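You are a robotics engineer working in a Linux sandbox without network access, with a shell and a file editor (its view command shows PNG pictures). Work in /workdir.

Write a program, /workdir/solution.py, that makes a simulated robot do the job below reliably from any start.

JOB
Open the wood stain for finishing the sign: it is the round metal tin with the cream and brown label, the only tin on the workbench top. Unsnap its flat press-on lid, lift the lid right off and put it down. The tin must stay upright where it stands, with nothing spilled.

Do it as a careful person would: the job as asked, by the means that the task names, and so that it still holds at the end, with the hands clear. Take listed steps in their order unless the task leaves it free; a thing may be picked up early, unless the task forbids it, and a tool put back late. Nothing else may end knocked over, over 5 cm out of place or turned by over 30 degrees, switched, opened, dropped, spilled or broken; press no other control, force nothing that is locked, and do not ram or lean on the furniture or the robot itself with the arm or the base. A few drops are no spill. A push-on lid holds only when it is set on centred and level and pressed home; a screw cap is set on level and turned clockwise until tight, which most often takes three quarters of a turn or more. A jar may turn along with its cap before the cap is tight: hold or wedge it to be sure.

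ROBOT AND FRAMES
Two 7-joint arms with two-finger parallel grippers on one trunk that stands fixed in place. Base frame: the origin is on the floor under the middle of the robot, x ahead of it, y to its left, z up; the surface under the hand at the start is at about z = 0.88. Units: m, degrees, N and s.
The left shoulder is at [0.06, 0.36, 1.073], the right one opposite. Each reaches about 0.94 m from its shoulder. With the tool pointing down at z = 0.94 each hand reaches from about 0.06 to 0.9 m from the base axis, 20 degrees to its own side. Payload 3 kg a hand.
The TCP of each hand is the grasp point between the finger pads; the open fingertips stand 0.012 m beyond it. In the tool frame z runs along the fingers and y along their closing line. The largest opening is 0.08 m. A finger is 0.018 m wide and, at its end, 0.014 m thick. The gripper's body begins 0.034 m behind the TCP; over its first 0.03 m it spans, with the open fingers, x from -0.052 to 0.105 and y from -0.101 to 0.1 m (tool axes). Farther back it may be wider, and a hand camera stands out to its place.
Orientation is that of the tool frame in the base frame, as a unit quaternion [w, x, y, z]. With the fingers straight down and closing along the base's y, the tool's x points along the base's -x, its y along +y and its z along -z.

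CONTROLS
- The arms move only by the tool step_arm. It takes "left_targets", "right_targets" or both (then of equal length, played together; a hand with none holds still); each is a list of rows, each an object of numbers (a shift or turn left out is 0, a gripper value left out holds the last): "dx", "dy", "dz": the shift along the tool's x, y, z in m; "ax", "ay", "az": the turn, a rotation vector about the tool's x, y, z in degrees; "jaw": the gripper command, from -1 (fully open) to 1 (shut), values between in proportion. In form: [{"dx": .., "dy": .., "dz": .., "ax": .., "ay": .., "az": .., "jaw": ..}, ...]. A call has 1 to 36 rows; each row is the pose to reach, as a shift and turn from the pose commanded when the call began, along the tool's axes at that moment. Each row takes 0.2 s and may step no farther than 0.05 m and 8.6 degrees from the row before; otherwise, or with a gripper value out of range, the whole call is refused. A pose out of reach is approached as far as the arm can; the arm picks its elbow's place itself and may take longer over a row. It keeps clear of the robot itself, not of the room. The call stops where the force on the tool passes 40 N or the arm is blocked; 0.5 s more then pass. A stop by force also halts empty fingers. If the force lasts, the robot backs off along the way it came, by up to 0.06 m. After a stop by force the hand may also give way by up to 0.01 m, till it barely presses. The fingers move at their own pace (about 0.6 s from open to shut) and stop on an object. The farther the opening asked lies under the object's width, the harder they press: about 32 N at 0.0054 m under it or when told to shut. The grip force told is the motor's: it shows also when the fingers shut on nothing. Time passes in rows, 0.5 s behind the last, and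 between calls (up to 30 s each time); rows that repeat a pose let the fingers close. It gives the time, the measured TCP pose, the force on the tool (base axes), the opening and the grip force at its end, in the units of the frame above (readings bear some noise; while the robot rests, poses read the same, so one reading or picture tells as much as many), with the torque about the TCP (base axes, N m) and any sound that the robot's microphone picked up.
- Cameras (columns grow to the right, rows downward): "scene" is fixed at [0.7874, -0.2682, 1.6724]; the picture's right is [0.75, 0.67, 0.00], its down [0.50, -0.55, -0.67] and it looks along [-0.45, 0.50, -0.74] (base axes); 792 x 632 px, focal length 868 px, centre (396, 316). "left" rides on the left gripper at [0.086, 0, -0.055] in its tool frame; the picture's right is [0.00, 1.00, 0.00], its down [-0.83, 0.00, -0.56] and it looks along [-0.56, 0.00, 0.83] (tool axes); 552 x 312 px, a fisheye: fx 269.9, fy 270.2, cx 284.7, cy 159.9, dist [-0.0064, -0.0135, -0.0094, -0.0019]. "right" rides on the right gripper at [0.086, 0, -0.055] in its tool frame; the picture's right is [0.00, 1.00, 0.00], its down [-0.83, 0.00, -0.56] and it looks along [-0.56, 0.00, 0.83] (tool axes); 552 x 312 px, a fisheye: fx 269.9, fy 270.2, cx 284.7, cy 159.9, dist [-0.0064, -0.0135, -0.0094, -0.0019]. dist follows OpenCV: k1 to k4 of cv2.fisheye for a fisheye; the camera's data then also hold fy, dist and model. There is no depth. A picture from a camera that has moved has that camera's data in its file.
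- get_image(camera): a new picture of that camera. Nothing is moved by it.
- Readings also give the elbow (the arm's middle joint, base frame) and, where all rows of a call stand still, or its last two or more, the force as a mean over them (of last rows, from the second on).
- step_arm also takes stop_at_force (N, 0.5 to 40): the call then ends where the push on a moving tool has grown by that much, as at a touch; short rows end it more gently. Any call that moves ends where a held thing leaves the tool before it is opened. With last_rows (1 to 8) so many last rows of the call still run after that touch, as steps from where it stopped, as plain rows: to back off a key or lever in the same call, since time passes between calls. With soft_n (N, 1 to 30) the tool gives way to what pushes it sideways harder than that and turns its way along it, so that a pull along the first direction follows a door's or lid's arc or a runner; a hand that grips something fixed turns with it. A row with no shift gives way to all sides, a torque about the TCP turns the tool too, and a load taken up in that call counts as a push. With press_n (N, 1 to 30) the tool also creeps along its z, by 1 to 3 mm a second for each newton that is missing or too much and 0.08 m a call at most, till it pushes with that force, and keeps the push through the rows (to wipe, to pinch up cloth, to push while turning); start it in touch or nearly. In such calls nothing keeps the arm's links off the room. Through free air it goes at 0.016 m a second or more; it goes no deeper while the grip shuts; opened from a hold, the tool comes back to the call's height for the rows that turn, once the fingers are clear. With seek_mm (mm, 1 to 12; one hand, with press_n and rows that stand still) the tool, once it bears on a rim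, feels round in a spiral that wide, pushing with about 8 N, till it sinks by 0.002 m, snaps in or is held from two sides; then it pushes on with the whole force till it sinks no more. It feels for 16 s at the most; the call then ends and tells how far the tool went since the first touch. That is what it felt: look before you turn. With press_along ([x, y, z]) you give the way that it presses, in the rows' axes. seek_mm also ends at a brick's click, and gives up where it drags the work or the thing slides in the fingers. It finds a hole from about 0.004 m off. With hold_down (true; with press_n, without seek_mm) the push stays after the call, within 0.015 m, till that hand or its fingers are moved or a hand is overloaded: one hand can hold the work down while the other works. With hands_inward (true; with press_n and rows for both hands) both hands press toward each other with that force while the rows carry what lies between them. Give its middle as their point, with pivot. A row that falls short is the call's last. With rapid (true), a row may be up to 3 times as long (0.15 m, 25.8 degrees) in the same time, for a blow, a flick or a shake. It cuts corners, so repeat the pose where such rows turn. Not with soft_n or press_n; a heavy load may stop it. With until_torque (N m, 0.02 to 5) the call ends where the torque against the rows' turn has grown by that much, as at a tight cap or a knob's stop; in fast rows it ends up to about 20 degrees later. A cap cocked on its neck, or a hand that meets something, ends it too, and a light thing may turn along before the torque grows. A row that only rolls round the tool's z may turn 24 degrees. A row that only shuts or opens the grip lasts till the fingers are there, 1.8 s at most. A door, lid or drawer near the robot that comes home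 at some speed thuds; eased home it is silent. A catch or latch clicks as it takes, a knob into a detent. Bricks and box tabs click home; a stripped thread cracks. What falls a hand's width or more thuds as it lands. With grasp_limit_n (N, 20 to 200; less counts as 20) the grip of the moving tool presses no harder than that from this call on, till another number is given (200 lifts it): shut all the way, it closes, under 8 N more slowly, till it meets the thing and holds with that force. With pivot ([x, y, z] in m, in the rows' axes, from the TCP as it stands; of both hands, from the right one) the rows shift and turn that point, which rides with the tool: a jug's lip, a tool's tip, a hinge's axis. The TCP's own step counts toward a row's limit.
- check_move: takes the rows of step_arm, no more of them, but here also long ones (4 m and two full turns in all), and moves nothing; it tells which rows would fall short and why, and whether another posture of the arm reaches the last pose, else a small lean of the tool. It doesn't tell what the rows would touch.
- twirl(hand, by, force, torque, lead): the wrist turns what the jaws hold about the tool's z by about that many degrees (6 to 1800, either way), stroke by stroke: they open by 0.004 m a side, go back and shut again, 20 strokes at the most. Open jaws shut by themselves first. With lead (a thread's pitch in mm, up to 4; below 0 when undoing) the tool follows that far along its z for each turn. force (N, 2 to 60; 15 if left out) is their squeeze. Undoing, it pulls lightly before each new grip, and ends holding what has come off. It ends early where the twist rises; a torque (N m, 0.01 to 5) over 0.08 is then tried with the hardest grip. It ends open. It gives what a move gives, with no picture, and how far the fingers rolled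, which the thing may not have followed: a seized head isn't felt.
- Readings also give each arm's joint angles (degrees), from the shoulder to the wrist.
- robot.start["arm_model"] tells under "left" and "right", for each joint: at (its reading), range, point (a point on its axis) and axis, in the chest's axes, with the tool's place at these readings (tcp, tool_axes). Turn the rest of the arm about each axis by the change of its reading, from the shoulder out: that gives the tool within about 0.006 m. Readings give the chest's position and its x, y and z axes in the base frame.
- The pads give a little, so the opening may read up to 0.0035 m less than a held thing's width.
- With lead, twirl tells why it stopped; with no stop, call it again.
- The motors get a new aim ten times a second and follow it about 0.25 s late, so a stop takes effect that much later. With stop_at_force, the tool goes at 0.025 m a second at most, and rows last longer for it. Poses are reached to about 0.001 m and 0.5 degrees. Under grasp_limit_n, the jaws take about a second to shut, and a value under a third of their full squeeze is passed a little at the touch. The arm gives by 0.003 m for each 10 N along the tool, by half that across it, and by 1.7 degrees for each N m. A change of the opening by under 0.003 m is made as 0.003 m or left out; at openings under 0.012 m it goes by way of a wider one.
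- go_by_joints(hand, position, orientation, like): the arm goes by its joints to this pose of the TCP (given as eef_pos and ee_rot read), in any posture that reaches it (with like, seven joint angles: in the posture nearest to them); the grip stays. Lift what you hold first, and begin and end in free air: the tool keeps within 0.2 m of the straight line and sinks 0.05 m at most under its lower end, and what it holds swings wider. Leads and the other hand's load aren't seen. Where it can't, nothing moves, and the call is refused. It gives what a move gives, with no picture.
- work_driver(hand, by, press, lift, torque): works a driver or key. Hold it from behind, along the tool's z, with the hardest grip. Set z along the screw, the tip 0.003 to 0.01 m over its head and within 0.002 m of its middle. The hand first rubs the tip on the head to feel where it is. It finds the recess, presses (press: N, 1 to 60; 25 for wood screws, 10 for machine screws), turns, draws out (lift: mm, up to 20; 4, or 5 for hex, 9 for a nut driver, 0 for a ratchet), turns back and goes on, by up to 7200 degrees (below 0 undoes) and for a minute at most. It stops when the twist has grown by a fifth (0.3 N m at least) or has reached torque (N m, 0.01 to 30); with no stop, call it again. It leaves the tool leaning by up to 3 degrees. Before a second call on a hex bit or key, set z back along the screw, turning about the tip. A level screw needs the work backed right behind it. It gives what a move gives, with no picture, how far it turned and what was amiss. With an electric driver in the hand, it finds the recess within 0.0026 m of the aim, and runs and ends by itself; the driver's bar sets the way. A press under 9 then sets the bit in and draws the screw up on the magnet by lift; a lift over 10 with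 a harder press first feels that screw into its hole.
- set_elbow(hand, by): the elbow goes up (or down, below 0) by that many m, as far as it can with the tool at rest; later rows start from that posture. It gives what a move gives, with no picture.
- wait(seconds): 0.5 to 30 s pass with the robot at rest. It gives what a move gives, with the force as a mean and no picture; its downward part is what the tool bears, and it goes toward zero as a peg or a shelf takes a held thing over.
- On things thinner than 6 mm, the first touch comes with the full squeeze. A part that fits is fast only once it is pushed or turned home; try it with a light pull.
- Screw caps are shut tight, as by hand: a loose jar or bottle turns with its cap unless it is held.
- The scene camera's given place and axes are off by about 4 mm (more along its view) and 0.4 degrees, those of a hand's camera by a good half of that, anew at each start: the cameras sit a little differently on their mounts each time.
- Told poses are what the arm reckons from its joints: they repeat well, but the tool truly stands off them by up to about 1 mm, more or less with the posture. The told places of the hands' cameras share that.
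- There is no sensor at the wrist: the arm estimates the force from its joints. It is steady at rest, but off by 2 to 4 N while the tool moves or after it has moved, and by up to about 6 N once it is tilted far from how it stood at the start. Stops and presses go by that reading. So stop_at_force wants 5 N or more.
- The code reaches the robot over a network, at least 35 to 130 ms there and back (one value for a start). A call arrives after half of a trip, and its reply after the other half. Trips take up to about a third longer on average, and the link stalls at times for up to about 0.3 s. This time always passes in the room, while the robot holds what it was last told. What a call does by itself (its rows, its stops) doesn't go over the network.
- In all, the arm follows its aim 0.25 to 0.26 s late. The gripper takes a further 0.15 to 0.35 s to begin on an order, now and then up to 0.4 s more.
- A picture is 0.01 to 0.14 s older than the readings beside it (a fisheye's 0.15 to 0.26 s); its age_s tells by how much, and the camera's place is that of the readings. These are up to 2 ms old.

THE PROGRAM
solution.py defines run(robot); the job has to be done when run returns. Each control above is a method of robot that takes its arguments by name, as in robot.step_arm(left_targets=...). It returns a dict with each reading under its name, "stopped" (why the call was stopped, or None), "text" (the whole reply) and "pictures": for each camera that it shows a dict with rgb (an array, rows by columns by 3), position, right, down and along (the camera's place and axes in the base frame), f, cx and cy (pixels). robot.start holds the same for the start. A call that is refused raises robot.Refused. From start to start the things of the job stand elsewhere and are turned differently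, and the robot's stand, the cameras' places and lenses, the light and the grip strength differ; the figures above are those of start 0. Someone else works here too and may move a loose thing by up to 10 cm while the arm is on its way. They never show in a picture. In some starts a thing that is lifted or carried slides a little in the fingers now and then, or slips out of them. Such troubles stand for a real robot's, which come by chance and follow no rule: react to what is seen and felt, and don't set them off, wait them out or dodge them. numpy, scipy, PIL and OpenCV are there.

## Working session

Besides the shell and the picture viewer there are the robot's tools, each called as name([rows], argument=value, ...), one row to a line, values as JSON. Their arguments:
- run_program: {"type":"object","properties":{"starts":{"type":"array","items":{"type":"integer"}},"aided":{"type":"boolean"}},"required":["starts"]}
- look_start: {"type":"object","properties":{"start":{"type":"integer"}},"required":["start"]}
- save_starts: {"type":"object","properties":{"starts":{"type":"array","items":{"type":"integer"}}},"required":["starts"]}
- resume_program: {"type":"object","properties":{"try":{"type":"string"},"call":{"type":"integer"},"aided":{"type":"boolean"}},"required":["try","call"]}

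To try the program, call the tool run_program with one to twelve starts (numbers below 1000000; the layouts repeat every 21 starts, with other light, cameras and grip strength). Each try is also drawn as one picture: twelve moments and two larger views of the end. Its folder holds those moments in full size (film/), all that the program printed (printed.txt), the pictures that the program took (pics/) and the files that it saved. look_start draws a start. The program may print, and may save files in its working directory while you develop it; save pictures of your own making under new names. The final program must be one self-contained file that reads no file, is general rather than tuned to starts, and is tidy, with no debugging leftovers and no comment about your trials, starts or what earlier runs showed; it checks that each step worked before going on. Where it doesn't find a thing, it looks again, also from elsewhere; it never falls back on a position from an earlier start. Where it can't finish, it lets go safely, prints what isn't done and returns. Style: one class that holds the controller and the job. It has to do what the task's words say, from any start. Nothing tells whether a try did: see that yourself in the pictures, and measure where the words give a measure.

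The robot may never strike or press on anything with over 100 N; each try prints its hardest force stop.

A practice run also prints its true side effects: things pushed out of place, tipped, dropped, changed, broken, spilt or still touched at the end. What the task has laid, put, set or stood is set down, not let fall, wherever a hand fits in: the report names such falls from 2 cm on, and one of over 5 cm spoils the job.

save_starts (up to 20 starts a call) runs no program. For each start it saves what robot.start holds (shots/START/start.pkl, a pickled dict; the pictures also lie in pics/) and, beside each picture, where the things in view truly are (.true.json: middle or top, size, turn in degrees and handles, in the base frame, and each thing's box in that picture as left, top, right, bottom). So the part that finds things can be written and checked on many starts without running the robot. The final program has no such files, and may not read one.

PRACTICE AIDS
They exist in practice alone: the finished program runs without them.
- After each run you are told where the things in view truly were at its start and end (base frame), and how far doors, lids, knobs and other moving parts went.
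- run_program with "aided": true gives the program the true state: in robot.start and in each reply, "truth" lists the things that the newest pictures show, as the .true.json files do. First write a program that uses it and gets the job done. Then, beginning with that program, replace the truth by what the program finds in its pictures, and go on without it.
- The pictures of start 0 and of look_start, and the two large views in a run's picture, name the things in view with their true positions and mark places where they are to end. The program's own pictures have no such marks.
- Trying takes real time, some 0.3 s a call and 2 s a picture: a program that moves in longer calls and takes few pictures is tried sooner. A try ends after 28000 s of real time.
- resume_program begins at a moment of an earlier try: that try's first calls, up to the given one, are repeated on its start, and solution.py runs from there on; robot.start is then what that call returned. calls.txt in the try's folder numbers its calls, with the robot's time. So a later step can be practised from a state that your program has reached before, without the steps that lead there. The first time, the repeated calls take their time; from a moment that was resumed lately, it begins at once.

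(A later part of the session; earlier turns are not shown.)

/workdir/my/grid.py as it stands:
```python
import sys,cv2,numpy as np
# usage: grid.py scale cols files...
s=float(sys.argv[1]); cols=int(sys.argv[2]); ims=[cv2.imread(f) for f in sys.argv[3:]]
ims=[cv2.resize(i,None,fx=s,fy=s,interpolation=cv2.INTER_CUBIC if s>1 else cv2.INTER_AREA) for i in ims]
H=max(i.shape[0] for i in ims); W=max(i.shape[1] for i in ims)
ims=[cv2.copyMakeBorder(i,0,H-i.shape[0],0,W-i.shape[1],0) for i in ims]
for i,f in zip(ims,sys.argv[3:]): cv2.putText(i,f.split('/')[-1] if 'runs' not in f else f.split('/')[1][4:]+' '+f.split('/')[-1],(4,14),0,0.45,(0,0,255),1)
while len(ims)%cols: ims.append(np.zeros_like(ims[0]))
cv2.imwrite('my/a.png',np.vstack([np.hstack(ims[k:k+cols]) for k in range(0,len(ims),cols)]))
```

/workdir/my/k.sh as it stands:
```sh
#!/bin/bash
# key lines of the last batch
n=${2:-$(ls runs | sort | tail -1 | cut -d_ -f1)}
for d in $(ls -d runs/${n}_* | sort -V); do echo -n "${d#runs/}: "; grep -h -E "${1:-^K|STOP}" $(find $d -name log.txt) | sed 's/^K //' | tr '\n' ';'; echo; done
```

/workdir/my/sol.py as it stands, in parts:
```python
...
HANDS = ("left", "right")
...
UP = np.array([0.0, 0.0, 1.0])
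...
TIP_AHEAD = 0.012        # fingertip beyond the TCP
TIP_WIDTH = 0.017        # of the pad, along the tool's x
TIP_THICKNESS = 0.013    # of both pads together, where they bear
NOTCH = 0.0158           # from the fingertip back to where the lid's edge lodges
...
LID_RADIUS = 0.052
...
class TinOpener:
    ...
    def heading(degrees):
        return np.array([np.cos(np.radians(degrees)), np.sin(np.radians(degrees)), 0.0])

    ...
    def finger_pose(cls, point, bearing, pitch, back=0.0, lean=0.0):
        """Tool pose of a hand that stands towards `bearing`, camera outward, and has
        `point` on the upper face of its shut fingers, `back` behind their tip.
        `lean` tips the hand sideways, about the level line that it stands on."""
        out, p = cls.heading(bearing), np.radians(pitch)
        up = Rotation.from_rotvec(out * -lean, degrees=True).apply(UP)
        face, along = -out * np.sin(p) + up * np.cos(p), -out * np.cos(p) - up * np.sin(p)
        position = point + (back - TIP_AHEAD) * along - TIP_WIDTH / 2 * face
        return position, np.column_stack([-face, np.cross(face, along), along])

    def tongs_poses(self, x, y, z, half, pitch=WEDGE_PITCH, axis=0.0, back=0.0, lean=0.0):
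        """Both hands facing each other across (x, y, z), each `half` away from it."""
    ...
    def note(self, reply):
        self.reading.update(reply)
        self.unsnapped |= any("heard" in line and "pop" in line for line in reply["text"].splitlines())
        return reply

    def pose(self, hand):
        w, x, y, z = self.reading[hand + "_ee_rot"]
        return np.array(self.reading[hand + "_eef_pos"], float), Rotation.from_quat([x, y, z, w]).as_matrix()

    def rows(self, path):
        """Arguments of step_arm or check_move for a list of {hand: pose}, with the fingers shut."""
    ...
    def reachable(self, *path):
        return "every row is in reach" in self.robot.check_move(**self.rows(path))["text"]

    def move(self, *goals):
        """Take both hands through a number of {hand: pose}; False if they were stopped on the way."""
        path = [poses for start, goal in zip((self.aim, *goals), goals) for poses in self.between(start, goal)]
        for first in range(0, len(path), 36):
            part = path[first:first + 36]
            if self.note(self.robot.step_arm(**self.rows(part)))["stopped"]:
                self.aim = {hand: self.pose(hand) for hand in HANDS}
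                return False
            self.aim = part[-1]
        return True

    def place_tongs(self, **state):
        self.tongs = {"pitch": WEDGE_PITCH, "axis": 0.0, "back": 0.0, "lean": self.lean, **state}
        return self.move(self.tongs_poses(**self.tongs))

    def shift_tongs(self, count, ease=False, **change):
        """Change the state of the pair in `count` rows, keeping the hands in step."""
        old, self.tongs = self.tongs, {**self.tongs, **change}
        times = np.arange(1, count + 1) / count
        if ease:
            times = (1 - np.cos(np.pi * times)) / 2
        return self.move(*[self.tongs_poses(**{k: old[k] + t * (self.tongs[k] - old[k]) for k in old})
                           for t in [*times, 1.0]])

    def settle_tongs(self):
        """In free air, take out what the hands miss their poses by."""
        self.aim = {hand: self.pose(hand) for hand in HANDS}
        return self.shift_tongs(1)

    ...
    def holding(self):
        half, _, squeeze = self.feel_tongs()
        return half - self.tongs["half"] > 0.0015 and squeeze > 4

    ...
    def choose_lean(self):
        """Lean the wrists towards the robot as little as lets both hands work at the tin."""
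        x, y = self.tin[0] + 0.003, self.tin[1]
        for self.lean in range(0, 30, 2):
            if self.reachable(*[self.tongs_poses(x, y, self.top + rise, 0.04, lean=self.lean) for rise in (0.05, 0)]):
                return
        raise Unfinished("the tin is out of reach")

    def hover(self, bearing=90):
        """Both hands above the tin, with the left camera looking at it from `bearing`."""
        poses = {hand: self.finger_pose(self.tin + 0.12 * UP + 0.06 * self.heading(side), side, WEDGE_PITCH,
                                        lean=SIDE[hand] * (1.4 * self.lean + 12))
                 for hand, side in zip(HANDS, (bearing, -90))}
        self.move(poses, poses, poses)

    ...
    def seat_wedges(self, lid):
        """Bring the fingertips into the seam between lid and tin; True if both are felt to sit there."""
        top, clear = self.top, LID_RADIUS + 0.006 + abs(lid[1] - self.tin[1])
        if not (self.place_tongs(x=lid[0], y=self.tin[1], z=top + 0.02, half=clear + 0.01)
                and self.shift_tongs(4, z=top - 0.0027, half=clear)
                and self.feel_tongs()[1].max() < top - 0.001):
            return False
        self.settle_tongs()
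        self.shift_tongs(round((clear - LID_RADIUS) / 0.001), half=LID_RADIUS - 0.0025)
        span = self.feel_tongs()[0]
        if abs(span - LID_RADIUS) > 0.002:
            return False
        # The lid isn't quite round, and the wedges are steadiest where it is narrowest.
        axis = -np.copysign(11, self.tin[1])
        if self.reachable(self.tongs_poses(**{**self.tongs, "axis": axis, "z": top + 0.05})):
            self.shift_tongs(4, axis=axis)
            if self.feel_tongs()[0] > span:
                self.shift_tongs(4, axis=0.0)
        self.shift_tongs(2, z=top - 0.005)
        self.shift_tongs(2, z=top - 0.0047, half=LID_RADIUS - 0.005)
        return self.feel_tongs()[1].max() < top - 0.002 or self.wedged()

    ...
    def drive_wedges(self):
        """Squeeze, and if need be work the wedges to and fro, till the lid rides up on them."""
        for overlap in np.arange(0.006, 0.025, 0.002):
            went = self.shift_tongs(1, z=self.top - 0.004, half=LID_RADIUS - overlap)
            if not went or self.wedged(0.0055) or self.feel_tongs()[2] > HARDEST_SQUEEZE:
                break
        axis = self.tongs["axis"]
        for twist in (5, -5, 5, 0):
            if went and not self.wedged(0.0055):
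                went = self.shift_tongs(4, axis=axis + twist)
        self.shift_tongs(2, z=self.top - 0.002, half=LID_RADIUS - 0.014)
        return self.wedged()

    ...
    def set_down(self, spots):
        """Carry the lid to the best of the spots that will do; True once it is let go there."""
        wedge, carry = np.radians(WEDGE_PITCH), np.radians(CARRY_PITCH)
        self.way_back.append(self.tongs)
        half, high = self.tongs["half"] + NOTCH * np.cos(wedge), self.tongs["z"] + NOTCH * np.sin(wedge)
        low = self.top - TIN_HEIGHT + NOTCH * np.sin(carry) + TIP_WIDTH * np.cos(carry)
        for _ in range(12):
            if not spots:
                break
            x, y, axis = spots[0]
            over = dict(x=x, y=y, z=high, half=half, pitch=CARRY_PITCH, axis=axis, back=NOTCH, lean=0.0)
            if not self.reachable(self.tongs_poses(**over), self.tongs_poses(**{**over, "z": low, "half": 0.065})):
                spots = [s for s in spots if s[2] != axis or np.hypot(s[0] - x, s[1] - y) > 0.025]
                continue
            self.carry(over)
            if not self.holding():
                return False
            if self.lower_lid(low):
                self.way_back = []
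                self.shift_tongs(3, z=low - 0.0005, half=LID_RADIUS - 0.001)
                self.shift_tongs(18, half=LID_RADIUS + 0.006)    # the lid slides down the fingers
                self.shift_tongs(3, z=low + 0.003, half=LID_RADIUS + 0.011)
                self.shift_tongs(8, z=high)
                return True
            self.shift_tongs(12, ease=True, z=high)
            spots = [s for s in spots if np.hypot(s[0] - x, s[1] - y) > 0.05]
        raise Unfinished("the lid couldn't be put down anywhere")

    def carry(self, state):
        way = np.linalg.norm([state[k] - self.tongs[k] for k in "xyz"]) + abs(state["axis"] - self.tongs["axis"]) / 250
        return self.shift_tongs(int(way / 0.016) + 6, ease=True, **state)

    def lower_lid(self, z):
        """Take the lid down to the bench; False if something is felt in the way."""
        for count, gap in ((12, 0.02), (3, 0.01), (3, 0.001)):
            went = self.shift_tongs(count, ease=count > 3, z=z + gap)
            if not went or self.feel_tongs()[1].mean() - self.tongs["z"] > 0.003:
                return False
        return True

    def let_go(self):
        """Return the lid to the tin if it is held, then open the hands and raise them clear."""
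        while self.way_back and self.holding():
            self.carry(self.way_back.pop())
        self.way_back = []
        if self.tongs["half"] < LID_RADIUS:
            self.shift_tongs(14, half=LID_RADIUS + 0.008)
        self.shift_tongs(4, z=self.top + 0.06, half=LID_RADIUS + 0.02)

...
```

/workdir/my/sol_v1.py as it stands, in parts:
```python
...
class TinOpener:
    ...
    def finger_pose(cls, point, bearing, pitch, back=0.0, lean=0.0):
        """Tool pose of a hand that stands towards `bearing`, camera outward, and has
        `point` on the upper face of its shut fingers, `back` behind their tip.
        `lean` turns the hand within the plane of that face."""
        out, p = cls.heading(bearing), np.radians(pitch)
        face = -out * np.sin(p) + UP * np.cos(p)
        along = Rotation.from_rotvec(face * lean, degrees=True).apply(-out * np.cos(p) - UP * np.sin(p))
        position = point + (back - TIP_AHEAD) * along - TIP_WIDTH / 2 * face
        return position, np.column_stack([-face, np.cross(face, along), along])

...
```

```bash
cd /workdir && for s in 38 59 101; do echo == $s; tail -n +10 runs/035_start$s/log.txt | sed 's/  cmd //; s/ | /|/; s/  */ /g' | cut -c1-110 | tr '\n' ';'; echo; done; echo; tail -n +10 runs/035_start17/log.txt | head -24| sed 's/  cmd //; s/ | /|/; s/  */ /g' | cut -c1-110 | tr '\n' ';'; python3 my/grid.py 0.7 3 runs/035_start{17,59,101}/map.png
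```

```text
== 38
h49.5 z-2.7 a0|h53.3 z[-2.6 -2.3] H8 ;h49.5 z-5.0 a0|h53.3 z[-3.3 -4. ] H8 ;h47.0 z-4.7 a0|h53.2 z[-3.2 -3.7] H11 ;K seat True 0.0;h46.0 z-4.0 a0|h53.2 z[-3.3 -3.5] H12 ;h44.0 z-4.0 a0|h53.2 z[-3.3 -3.5] H14 ;h42.0 z-4.0 a0|h53.1 z[-2.9 -3.5] H18 ;h40.0 z-4.0 a0|h52.7 z[-2.9 -3.6] H20 ;h38.0 z-4.0 a0|h52.7 z[-2.9 -3.6] H24 ; txt heard: pop;h36.0 z-4.0 a0|h46.2 z[0.9 0.7] H18 P;h38.0 z-2.0 a0|h45.4 z[1.4 1.4] H12 P;K drive True P h45.4;h38.0 z50.0 a0|h37.8 z[49.9 49.7] H2 P;K lift False lid-tin [-11. 6. 79.] tilt 21 tin [0.864, 0.009]; txt heard: thud, thud;h60.0 z50.0 a0|h59.6 z[50.1 49.6] H-1 P;h72.0 z60.0 a0|h72.3 z[59.9 59.4] H-1 P;K loc lid-tin [-11. 6. 79.] tilt 21 tin [0.864, 0.009];K Not done: the lid isn't seen on the tin, and it hasn't been set down;
== 59
h49.5 z-2.7 a0|h52.0 z[-2.8 -3.2] H5 ;h49.5 z-5.0 a0|h52.0 z[-4.2 -3.5] H5 ;h47.0 z-4.7 a0|h51.9 z[-4.2 -3.6] H8 ;K seat True 0.0;h46.0 z-4.0 a0|h51.7 z[-4.3 -3.5] H10 ;h44.0 z-4.0 a0|h51.6 z[-4.2 -3.6] H12 ;h42.0 z-4.0 a0|h51.3 z[-4. -3.5] H16 ;h40.0 z-4.0 a0|h51.2 z[-4.1 -3.8] H19 ;h38.0 z-4.0 a0|h50.8 z[-3.1 -3.5] H22 ;h36.0 z-4.0 a0|h49.7 z[-2. -1.9] H23 ;h34.0 z-4.0 a0|h49.5 z[-2. -1.8] H26 ; txt heard: pop;h32.0 z-4.0 a0|h46.2 z[-0.9 0.2] H23 P;h38.0 z-2.0 a0|h46.0 z[-0.2 0.6] H14 P;K drive True P h46.0;h38.0 z50.0 a0|h45.4 z[50.3 50.7] H12 P;K lift True lid-tin [-1. -1. 59.] tilt 6 tin [0.853, 0.012];h46.4 z63.4 a0|h51.7 z[62.3 64.4] H13 P; txt left hand out of reach, approached as far as the arm can: row 7 (row 7: the arm would meet the other arm;;h46.4 z-81.3 a0|h51.5 z[-17.2 -27.8] H12 P;h46.4 z63.4 a0|h51.6 z[127.8 117.1] H15 P;h46.4 z63.4 a-45|h51.3 z[127.6 115.4] H14 P;h46.4 z-81.3 a-45|h51.1 z[-16.2 -28.8] H12 P;h46.4 z63.4 a-45|h51.3 z[127.5 116.1] H14 P;h46.4 z63.4 a60|h51.7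 z[126.8 118.1] H17 P;h46.4 z-81.3 a60|h51.9 z[-18.8 -26.1] H15 P;h46.4 z63.4 a60|h51.8 z[126.6 118.1] H17 P;h46.4 z63.4 a-30|h51.1 z[128. 117.] H14 P;h46.4 z-81.3 a-30|h51.3 z[-16.7 -27.8] H14 P;h46.4 z63.4 a-30|h51.3 z[127.5 116.7] H14 P;h46.4 z63.4 a45|h51.4 z[128. 117.] H17 P;h46.4 z-81.3 a45|h51.6 z[-18.6 -27. ] H15 P;h46.4 z63.4 a45|h51.4 z[128.2 117. ] H16 P;K Not done: the lid couldn't be put down anywhere; txt right hand out of reach, approached as far as the arm can: row 27 (row 27: joint 1 at its end (1 is at th;h38.0 z50.0 a0|h44.6 z[115. 102.4] H7 P;h38.0 z-1.0 a0|h45.1 z[63.5 52.8] H3 P; txt heard: thud;h60.0 z-1.0 a0|h65.0 z[64.4 53.4] H-2 P;h72.0 z60.0 a0|h73.8 z[126. 115.8] H-0 P;
== 101
h49.5 z-2.7 a0|h53.1 z[-4. -2.7] H5 ;h49.5 z-5.0 a0|h53.2 z[-3.8 -3.9] H6 ;h47.0 z-4.7 a0|h53.0 z[-3.7 -3.8] H9 ;K seat True 0.0;h46.0 z-4.0 a0|h52.9 z[-3.7 -3.8] H12 ;h44.0 z-4.0 a0|h52.7 z[-3.7 -3.7] H14 ;h42.0 z-4.0 a0|h52.6 z[-3.8 -3.8] H18 ;h40.0 z-4.0 a0|h52.4 z[-3.8 -3.8] H20 ; txt heard: pop;h38.0 z-4.0 a0|h49.5 z[-3.4 0.7] H20 P;h36.0 z-4.0 a0|h47.8 z[-3.4 0.9] H21 P;h34.0 z-4.0 a0|h47.6 z[-3.4 0.9] H24 P;h32.0 z-4.0 a0|h47.1 z[-3.4 1.1] H27 P;h30.0 z-4.0 a0|h45.3 z[-1.3 1.6] H27 P;h38.0 z-2.0 a0|h45.3 z[-0.1 2.6] H13 P;K drive True P h45.3;h38.0 z50.0 a0|h45.1 z[49.6 49.6] H14 P;K lift True lid-tin [-9. 2. 59.] tilt 10 tin [0.859, 0.007];h46.4 z63.4 a15|h51.4 z[61.5 63.7] H15 P;h46.4 z-81.3 a15|h51.5 z[-84.1 -81. ] H14 P;h46.4 z-91.3 a15|h51.4 z[-94.6 -90.8] H14 P;h46.4 z-100.3 a15|h51.5 z[-101.9 -100.3] H17 P;h51.0 z-101.8 a15|h52.4 z[-101.9 -101.4] H5 P;h58.0 z-101.8 a15|h57.1 z[-102. -101.8] H-2 P;h63.0 z-98.3 a15|h62.6 z[-99.9 -99. ] H-0 P;h63.0 z63.4 a15|h62.6 z[61.6 62.4] H0 P;K down True [ 570. -200.] 15;K Done: the tin stands open and its lid lies on the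 bench.;

h49.5 z-2.7 a0|h52.6 z[-3.1 -2.4] H5 ;h49.5 z-5.0 a0|h52.7 z[-4.7 -4.8] H4 ;h47.0 z-4.7 a0|h52.6 z[-5. -4.1] H9 ;K seat True 0.0;h46.0 z-4.0 a0|h52.3 z[-4.2 -3.7] H10 ;h44.0 z-4.0 a0|h52.3 z[-4.8 -3.6] H13 ;h42.0 z-4.0 a0|h52.3 z[-4.8 -3.5] H17 ;h40.0 z-4.0 a0|h52.0 z[-4.7 -3.6] H19 ;h38.0 z-4.0 a0|h51.8 z[-3.9 -3.5] H21 ;h36.0 z-4.0 a0|h51.6 z[-3. -3.1] H24 ;h34.0 z-4.0 a0|h51.5 z[-2.9 -4.1] H27 ; txt heard: pop;h32.0 z-4.0 a0|h43.2 z[0.7 0.9] H17 P;h38.0 z-2.0 a0|h41.9 z[1.2 1.5] H8 P;K drive True P h41.9;h38.0 z50.0 a0|h37.9 z[49.2 49.5] H-1 P;K lift False lid-tin [ -3. -10. 0.] tilt 0 tin [0.858, 0.012];h60.0 z50.0 a0|h60.0 z[49.3 49.7] H-1 P;h72.0 z60.0 a0|h71.7 z[59.8 60. ] H-0 P;K loc [-0.5 2.3] lid-tin [ -3. -10. 0.] tilt 0 tin [0.858, 0.012];h65.1 z-2.7 a0|h64.7 z[-3. -3.] H0 P;h65.1 z-2.7 a0|h65.2 z[-3.2 -2.9] H-1 P;h49.5 z-2.7 a0|h51.7 z[-3.1 -2.9] H3 P;h49.5 z-5.0 a0|h51.8 z[-4.1 -4.6] H3 P;
```

View /workdir/runs/035_start59/film.png

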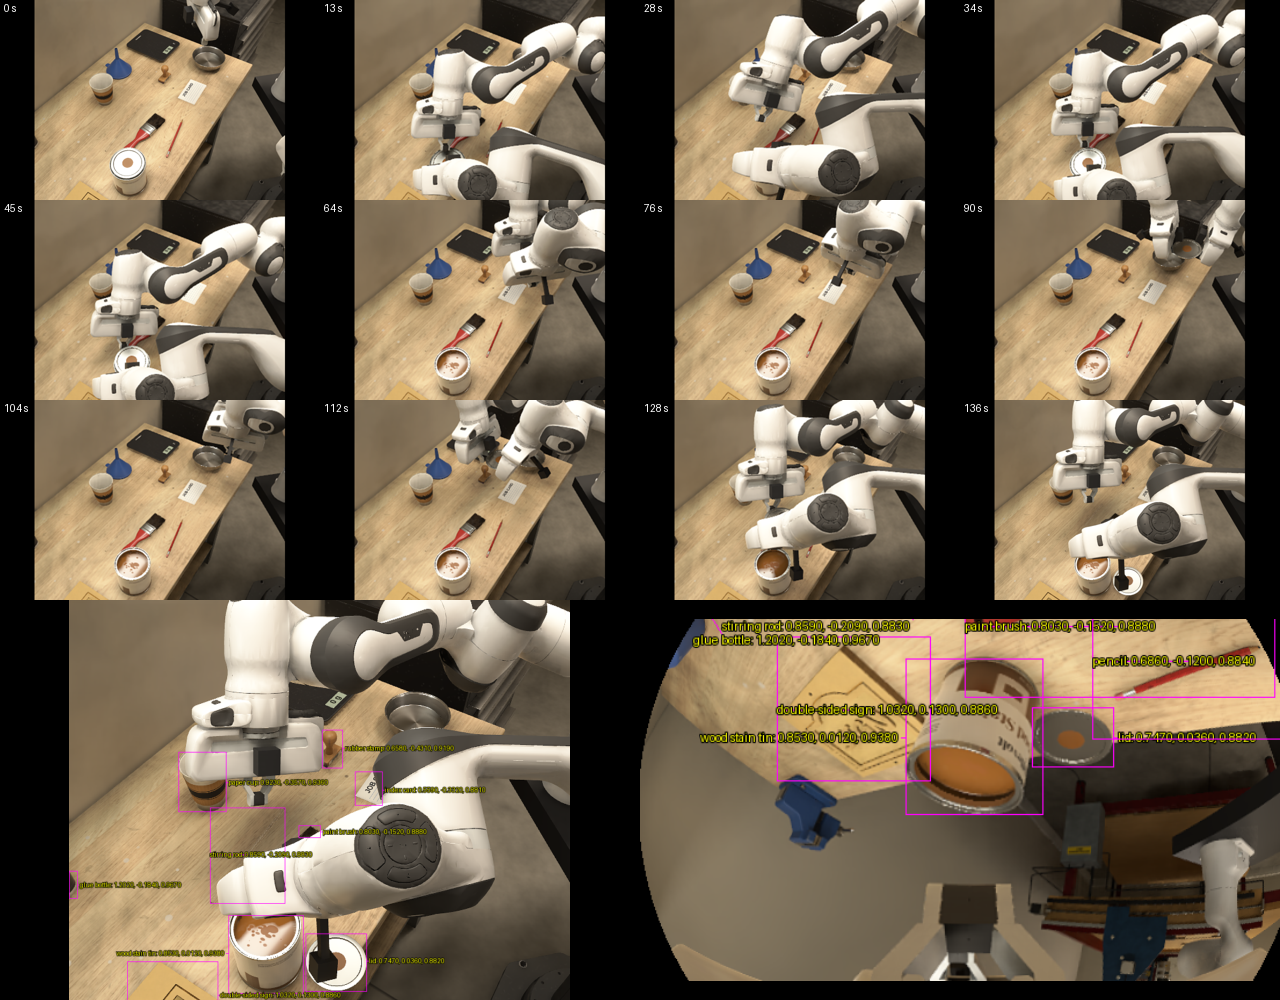

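View /workdir/my/a.png

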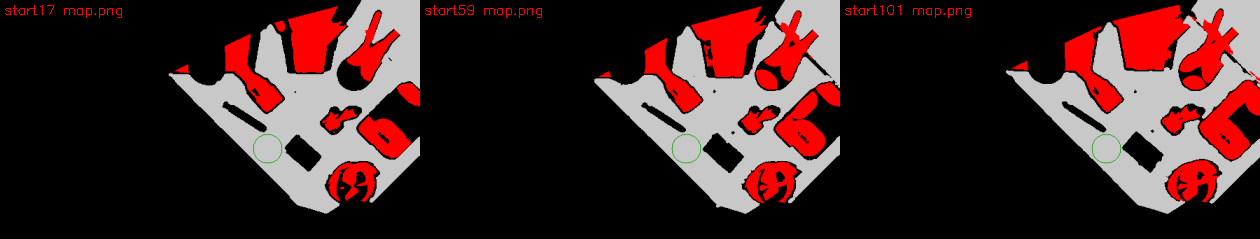

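```bash
cd /workdir && cp my/sol.py my/sol_v3.py && python3 - <<'E'
s=open('my/sol.py').read()
def rep(a,b):
    global s
    assert s.count(a)==1,a
    s=s.replace(a,b)
def span(a,b,new):
    global s
    i=s.index(a); s=s[:i]+new+s[s.index(b,i):]
span("        `lean` tips the hand sideways","        position = point + (back - TIP_AHEAD)",'''        `lean` turns the hand within the plane of that face."""
        out, p = cls.heading(bearing), np.radians(pitch)
        face = -out * np.sin(p) + UP * np.cos(p)
        along = Rotation.from_rotvec(face * lean, degrees=True).apply(-out * np.cos(p) - UP * np.sin(p))
''')
span("            part = path[first:first + 36]","            self.aim = part[-1]",'''            part = path[first:first + 36]
            strain = {hand: self.aim[hand][0] - self.pose(hand)[0] for hand in HANDS}
            reply = self.note(self.robot.step_arm(**self.rows(part)))
            if reply["stopped"] or "out of reach" in reply["text"]:
                kept = 0 if reply["stopped"] else 1    # arms that only fell short still squeeze as before
                self.aim = {h: (self.pose(h)[0] + kept * strain[h], self.pose(h)[1]) for h in HANDS}
                return False
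''')
rep("False if they were stopped on the way.","False if they didn't get there.")
span("    def shift_tongs(","    def settle_tongs",'''    def tongs_path(self, count, ease=False, **change):
        """Poses that change the state of the pair in `count` rows, with the hands in step."""
        old, new = self.tongs, {**self.tongs, **change}
        times = np.arange(1, count + 1) / count
        if ease:
            times = (1 - np.cos(np.pi * times)) / 2
        return [self.tongs_poses(**{k: old[k] + t * (new[k] - old[k]) for k in old}) for t in [*times, 1.0]]

    def shift_tongs(self, count, ease=False, **change):
        path = self.tongs_path(count, ease, **change)
        self.tongs = {**self.tongs, **change}
        return self.move(*path)

''')
rep("TIP_THICKNESS = 0.013 ","TIP_THICKNESS = 0.011 ")
rep("for self.lean in range(0, 30, 2):","for self.lean in (0, *range(4, 25)):")
rep("x, y = self.tin[0] + 0.003, self.tin[1]","x, y = self.tin[0] + 0.005, self.tin[1]")
rep("(1.4 * self.lean + 12)","(1.4 * self.lean + 10)")
rep("self.place_tongs(x=lid[0], y=self.tin[1], z=top + 0.02","self.place_tongs(x=lid[0] + 0.0002 * self.lean, y=self.tin[1], z=top + 0.02")
rep("self.shift_tongs(1, z=self.top - 0.004, half","self.shift_tongs(1, z=self.top - 0.004 - 0.0003 * self.lean, half")
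rep("went = self.shift_tongs(4, axis=axis + twist)","went = self.shift_tongs(4, axis=axis + twist, lean=self.lean * (1 + abs(twist) / 12))")
rep("        self.shift_tongs(2, z=self.top - 0.002, half=LID_RADIUS - 0.014)\n","        self.shift_tongs(2, z=self.top - 0.002, half=LID_RADIUS - 0.014)\n")
span("            if not self.reachable(self.tongs_poses(**over)","            if self.lower_lid(low):",'''            will_do = self.reachable(*self.tongs_path(12, **over), self.tongs_poses(**{**over, "z": low}))
            if will_do:
                self.carry(over)
                if not self.holding():
                    return False
                will_do = self.reachable(*self.tongs_path(12, ease=True, z=low))    # from the posture now taken
            if not will_do:
                spots = [s for s in spots if s[2] != axis or np.hypot(s[0] - x, s[1] - y) > 0.025]
                continue
''')
rep("        while self.way_back and self.holding():\n            self.carry(self.way_back.pop())\n        self.way_back = []\n","        while self.way_back:\n            self.carry(self.way_back.pop())\n")
rep("Return the lid to the tin if it is held, then","Bring the hands back down to the tin if they may have the lid, then")
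rep("then open the hands and raise them clear","then part and raise them")
open('my/sol.py','w').write(s)
E
cat my/sol.py my/dbg.py > solution.py; python3 -c "import solution"
```

```text
(no output)
```

run_program(starts=[17,38,59,80,101,122], aided=true)

```text
start 17: the program ran to its end; ended at 67 s after 67 calls; force stops 0; side effects: none; picture: runs/036_start17/film.png
truly, at the start (base frame, m): wood stain tin middle [0.866, 0.011, 0.938], turned -45.0 degrees; index card middle [0.559, -0.332, 0.881], turned -131.0 degrees; rubber stamp middle [0.658, -0.431, 0.919], turned -135.0 degrees; pencil middle [0.686, -0.12, 0.884], turned -123.0 degrees; steel parts dish middle [0.439, -0.495, 0.901], turned -45.0 degrees; paint brush middle [0.803, -0.152, 0.888], turned -140.0 degrees; lid middle [0.866, 0.011, 0.999], turned -45.0 degrees; right workbench drawer middle [0.663, -0.28, 0.759], slid to 0.0 (shut 0.0, open 0.385)
truly, at the end (base frame, m): wood stain tin middle [0.865, 0.015, 0.938], turned -45.0 degrees; rubber stamp middle [0.658, -0.431, 0.919], turned -135.0 degrees; index card middle [0.559, -0.332, 0.881], turned -131.0 degrees; pencil middle [0.686, -0.12, 0.884], turned -123.0 degrees; steel parts dish middle [0.439, -0.495, 0.901], turned -45.0 degrees; paint brush middle [0.803, -0.152, 0.888], turned -140.0 degrees; lid middle [0.832, -0.084, 0.892], turned 16.0 degrees; funnel middle [0.856, -0.53, 0.942], turned -45.0 degrees; paper cup middle [0.923, -0.357, 0.936], turned -45.0 degrees; kitchen scale tare button middle [0.565, -0.643, 0.899], slid to -0.0 (shut 0.0, open 0.002); stirring rod middle [0.859, -0.208, 0.883], turned -130.0 degrees
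truly, parts that move: right workbench drawer slides from 0 (shut) to 385 (open) mm: 0 at the start, 0 to 0 on the way, 0 at the end; kitchen scale tare button slides from 0 (shut) to 2 (open) mm: -0 at the start, -0 to -0 on the way, -0 at the end
Not done: the lid isn't seen on the tin, and it hasn't been set down

start 38: the program ran to its end; ended at 82 s after 69 calls; force stops 0; side effects: none; picture: runs/036_start38/film.png
truly, at the start (base frame, m): wood stain tin middle [0.866, 0.011, 0.938], turned -45.0 degrees; index card middle [0.559, -0.332, 0.881], turned -131.0 degrees; lid middle [0.866, 0.011, 0.999], turned -45.0 degrees; pencil middle [0.686, -0.12, 0.884], turned -123.0 degrees; rubber stamp middle [0.658, -0.431, 0.919], turned -135.0 degrees; paint brush middle [0.803, -0.152, 0.888], turned -140.0 degrees
truly, at the end (base frame, m): wood stain tin middle [0.867, 0.01, 0.938], turned -45.0 degrees; paint brush middle [0.803, -0.152, 0.888], turned -140.0 degrees; stirring rod middle [0.859, -0.209, 0.883], turned -130.0 degrees; double-sided sign middle [1.032, 0.13, 0.886], turned -133.0 degrees; pencil middle [0.686, -0.12, 0.884], turned -123.0 degrees; paper cup middle [0.923, -0.357, 0.936], turned -45.0 degrees; glue bottle middle [1.202, -0.184, 0.967], turned -135.0 degrees; lid middle [0.559, -0.201, 0.882], turned -45.0 degrees
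truly, parts that move: kitchen scale tare button slides from 0 (shut) to 2 (open) mm: -0 at the start, -0 to -0 on the way, -0 at the end; right workbench drawer slides from 0 (shut) to 385 (open) mm: 0 at the start, 0 to 0 on the way, 0 at the end
Done: the tin stands open and its lid lies on the bench.

start 59: the program ran to its end; ended at 108 s after 88 calls; force stops 0; side effects: none; picture: runs/036_start59/film.png
truly, at the start (base frame, m): wood stain tin middle [0.866, 0.011, 0.938], turned -45.0 degrees; index card middle [0.559, -0.332, 0.881], turned -131.0 degrees; rubber stamp middle [0.658, -0.431, 0.919], turned -135.0 degrees; pencil middle [0.686, -0.12, 0.884], turned -123.0 degrees; paint brush middle [0.803, -0.152, 0.888], turned -140.0 degrees; steel parts dish middle [0.438, -0.495, 0.901], turned -45.0 degrees; stirring rod middle [0.859, -0.209, 0.883], turned -130.0 degrees; lid middle [0.866, 0.011, 0.999], turned -45.0 degrees
truly, at the end (base frame, m): wood stain tin middle [0.867, 0.012, 0.938], turned -45.0 degrees; lid middle [0.885, 0.011, 0.999], turned -31.0 degrees; paint brush middle [0.803, -0.152, 0.888], turned -140.0 degrees; stirring rod middle [0.859, -0.209, 0.883], turned -130.0 degrees; double-sided sign middle [1.032, 0.13, 0.886], turned -133.0 degrees; pencil middle [0.686, -0.12, 0.884], turned -123.0 degrees; paper cup middle [0.923, -0.357, 0.936], turned -45.0 degrees; glue bottle middle [1.202, -0.184, 0.967], turned -135.0 degrees; index card middle [0.559, -0.332, 0.881], turned -131.0 degrees; rubber stamp middle [0.658, -0.431, 0.919], turned -135.0 degrees
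truly, parts that move: right workbench drawer slides from 0 (shut) to 385 (open) mm: 0 at the start, 0 to 0 on the way, 0 at the end; kitchen scale tare button slides from 0 (shut) to 2 (open) mm: -0 at the start, -0 to -0 on the way, -0 at the end
Not done: the lid couldn't be lifted off

start 80: the program ran to its end; ended at 64 s after 67 calls; force stops 0; side effects: none; picture: runs/036_start80/film.png
truly, at the start (base frame, m): wood stain tin middle [0.866, 0.011, 0.938], turned -45.0 degrees; index card middle [0.559, -0.332, 0.881], turned -131.0 degrees; pencil middle [0.686, -0.12, 0.884], turned -123.0 degrees; lid middle [0.866, 0.011, 0.999], turned -45.0 degrees; rubber stamp middle [0.658, -0.431, 0.919], turned -135.0 degrees; paint brush middle [0.803, -0.152, 0.888], turned -140.0 degrees
truly, at the end (base frame, m): wood stain tin middle [0.867, 0.011, 0.938], turned -45.0 degrees; rubber stamp middle [0.658, -0.431, 0.919], turned -135.0 degrees; index card middle [0.559, -0.332, 0.881], turned -131.0 degrees; pencil middle [0.686, -0.12, 0.884], turned -123.0 degrees; lid middle [0.803, -0.01, 0.93], turned -88.0 degrees; steel parts dish middle [0.439, -0.495, 0.901], turned -45.0 degrees; paint brush middle [0.803, -0.152, 0.888], turned -140.0 degrees; funnel middle [0.856, -0.53, 0.942], turned -45.0 degrees; paper cup middle [0.923, -0.357, 0.936], turned -45.0 degrees; kitchen scale tare button middle [0.565, -0.643, 0.899], slid to -0.0 (shut 0.0, open 0.002); stirring rod middle [0.859, -0.208, 0.883], turned -130.0 degrees
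truly, parts that move: kitchen scale tare button slides from 0 (shut) to 2 (open) mm: -0 at the start, -0 to -0 on the way, -0 at the end
Not done: the lid isn't seen on the tin, and it hasn't been set down

start 101: the program ran to its end; ended at 77 s after 67 calls; force stops 0; side effects: none; picture: runs/036_start101/film.png
truly, at the start (base frame, m): wood stain tin middle [0.866, 0.011, 0.938], turned -45.0 degrees; pencil middle [0.686, -0.12, 0.884], turned -123.0 degrees; index card middle [0.559, -0.332, 0.881], turned -131.0 degrees; paint brush middle [0.803, -0.152, 0.888], turned -140.0 degrees; rubber stamp middle [0.658, -0.431, 0.919], turned -135.0 degrees; lid middle [0.866, 0.011, 0.999], turned -45.0 degrees; stirring rod middle [0.859, -0.209, 0.883], turned -130.0 degrees; right workbench drawer middle [0.663, -0.28, 0.759], slid to 0.0 (shut 0.0, open 0.385); steel parts dish middle [0.438, -0.495, 0.901], turned -45.0 degrees
truly, at the end (base frame, m): wood stain tin middle [0.865, 0.008, 0.938], turned -42.0 degrees; paint brush middle [0.803, -0.152, 0.888], turned -140.0 degrees; stirring rod middle [0.859, -0.209, 0.883], turned -130.0 degrees; double-sided sign middle [1.032, 0.13, 0.886], turned -133.0 degrees; pencil middle [0.686, -0.12, 0.884], turned -123.0 degrees; paper cup middle [0.923, -0.357, 0.936], turned -45.0 degrees; lid middle [0.576, -0.211, 0.883], turned -65.0 degrees; glue bottle middle [1.202, -0.184, 0.967], turned -135.0 degrees
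truly, parts that move: right workbench drawer slides from 0 (shut) to 385 (open) mm: 0 at the start, 0 to 0 on the way, 0 at the end; kitchen scale tare button slides from 0 (shut) to 2 (open) mm: -0 at the start, -0 to -0 on the way, -0 at the end
Done: the tin stands open and its lid lies on the bench.

start 122: the program ran to its end; ended at 97 s after 99 calls; force stops 0; side effects: none; picture: runs/036_start122/film.png
truly, at the start (base frame, m): wood stain tin middle [0.866, 0.011, 0.938], turned -45.0 degrees; index card middle [0.559, -0.332, 0.881], turned -131.0 degrees; pencil middle [0.686, -0.12, 0.884], turned -123.0 degrees; rubber stamp middle [0.658, -0.431, 0.919], turned -135.0 degrees; paint brush middle [0.803, -0.152, 0.888], turned -140.0 degrees; stirring rod middle [0.859, -0.208, 0.883], turned -130.0 degrees; lid middle [0.866, 0.011, 0.999], turned -45.0 degrees; right workbench drawer middle [0.663, -0.28, 0.759], slid to 0.0 (shut 0.0, open 0.385); paper cup middle [0.923, -0.357, 0.936], turned -45.0 degrees; steel parts dish middle [0.439, -0.495, 0.901], turned -45.0 degrees; funnel middle [0.856, -0.53, 0.942], turned -45.0 degrees
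truly, at the end (base frame, m): wood stain tin middle [0.869, 0.016, 0.938], turned -42.0 degrees; rubber stamp middle [0.658, -0.431, 0.919], turned -135.0 degrees; index card middle [0.559, -0.332, 0.881], turned -131.0 degrees; pencil middle [0.686, -0.12, 0.884], turned -123.0 degrees; steel parts dish middle [0.439, -0.495, 0.901], turned -45.0 degrees; paint brush middle [0.803, -0.152, 0.888], turned -140.0 degrees; funnel middle [0.856, -0.53, 0.942], turned -45.0 degrees; paper cup middle [0.923, -0.357, 0.936], turned -45.0 degrees; kitchen scale tare button middle [0.565, -0.643, 0.899], slid to -0.0 (shut 0.0, open 0.002); stirring rod middle [0.86, -0.209, 0.883], turned -130.0 degrees
truly, parts that move: right workbench drawer slides from 0 (shut) to 385 (open) mm: 0 at the start, 0 to 0 on the way, 0 at the end; kitchen scale tare button slides from 0 (shut) to 2 (open) mm: -0 at the start, -0 to -0 on the way, -0 at the end
Not done: the lid isn't seen on the tin, and it hasn't been set down
```

```bash
cd /workdir && my/k.sh; cat runs/036*/log.txt | grep txt | sort | uniq -c | cut -c1-170
```

```text
036_start17: cal [-0.8 -0.6] lean 10;touch True 1001.0;loc [-1.1  0.8] ;seat True 0.0;drive True P h43.3;lift False lid-tin [  4. -12.   0.] tilt 0 tin [0.865, 0.015];loc  lid-tin [ -33.  -99. -107.] tilt 169 tin [0.865, 0.015];Not done: the lid isn't seen on the tin, and it hasn't been set down;
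036_start38: cal [ 0.2 -0.5] lean 10;touch True 1001.3;loc [ 0.3 -0.9] ;seat True 0.0;drive True P h46.0;lift True lid-tin [-5.  0. 66.] tilt 10 tin [0.867, 0.01];down True [ 565. -200.] 0;Done: the tin stands open and its lid lies on the bench.;
036_start59: cal [ 0.4 -1.6] lean 10;touch True 1002.1;loc [0.3 0.3] ;seat True 0.0;drive True P h44.2;lift False lid-tin [-9.  9. 72.] tilt 19 tin [0.866, 0.011];loc [-0.5  0.8] lid-tin [-5. 13.  0.] tilt 0 tin [0.866, 0.011];seat True 0.0;drive True P h43.6;lift False lid-tin [18. -1.  0.] tilt 0 tin [0.867, 0.012];loc [-1.4  0.8] lid-tin [18. -1.  0.] tilt 0 tin [0.867, 0.012];seat False 0.0;loc [-1.1  1. ] lid-tin [18. -1.  0.] tilt 0 tin [0.867, 0.012];seat False 0.0;loc [-1.5  0.7] lid-tin [18. -1.  0.] tilt 0 tin [0.867, 0.012];seat False 0.0;loc [-1.3  0.4] lid-tin [18. -1.  0.] tilt 0 tin [0.867, 0.012];seat False 0.0;Not done: the lid couldn't be lifted off;
036_start80: cal [0.5 1.3] lean 10;touch True 1001.9;loc [ 0.2 -0.1] ;seat True 0.0;drive True P h44.6;lift False lid-tin [-63. -21. -69.] tilt 76 tin [0.866, 0.011];loc  lid-tin [-64. -21. -69.] tilt 76 tin [0.867, 0.011];Not done: the lid isn't seen on the tin, and it hasn't been set down;
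036_start101: cal [-0.8 -1.4] lean 10;touch True 1001.9;loc [-1.1 -1.8] ;seat True 0.0;drive True P h46.1;lift True lid-tin [15.  4. 63.] tilt 11 tin [0.865, 0.008];down True [ 565. -205.] -30;Done: the tin stands open and its lid lies on the bench.;
036_start122: cal [0.1 0.2] lean 10;touch True 1002.1;loc [0.1 1. ] ;seat True 0.0;drive True P h43.5;lift False lid-tin [ 3. -9.  0.] tilt 0 tin [0.869, 0.015];loc [-0.9  2.6] lid-tin [ -2. -45.   0.] tilt 0 tin [0.869, 0.016];seat True 0.0;drive True P h45.4;lift False lid-tin [ 29. -43.  58.] tilt 4 tin [0.869, 0.016];loc  lid-tin [  84.  -97. -113.] tilt 176 tin [0.869, 0.016];Not done: the lid isn't seen on the tin, and it hasn't been set down;
      6    txt heard: pop
      1    txt left hand out of reach, approached as far as the arm can: row 1 (row 1: the arm is stretched; short by 0.003 m and 0.0 degrees)
      1    txt left hand out of reach, approached as far as the arm can: row 1 (row 1: the arm is stretched; short by 0.004 m and 0.0 degrees)
      1    txt left hand out of reach, approached as far as the arm can: row 1 (row 1: the arm is stretched; short by 0.004 m and 1.0 degrees)
      1    txt left hand out of reach, approached as far as the arm can: row 3 (row 3: the arm is stretched; short by 0.007 m and 1.0 degrees)
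      1    txt left hand out of reach, approached as far as the arm can: row 3 (row 3: the arm is stretched; short by 0.01 m and 1.0 degrees)
      2    txt left hand out of reach, approached as far as the arm can: row 3 (row 3: the arm is stretched; short by 0.011 m and 1.0 degrees)
      1    txt right hand out of reach, approached as far as the arm can: row 1 (row 1: the arm is stretched; short by 0.004 m and 1.0 degrees)
      3    txt right hand out of reach, approached as far as the arm can: row 1 (row 1: the arm is stretched; short by 0.005 m and 1.0 degrees)
      1    txt right hand out of reach, approached as far as the arm can: row 3 (row 3: the arm is stretched; short by 0.014 m and 2.0 degrees)
      3    txt right hand out of reach, approached as far as the arm can: row 3 (row 3: the arm is stretched; short by 0.015 m and 2.0 degrees)
```

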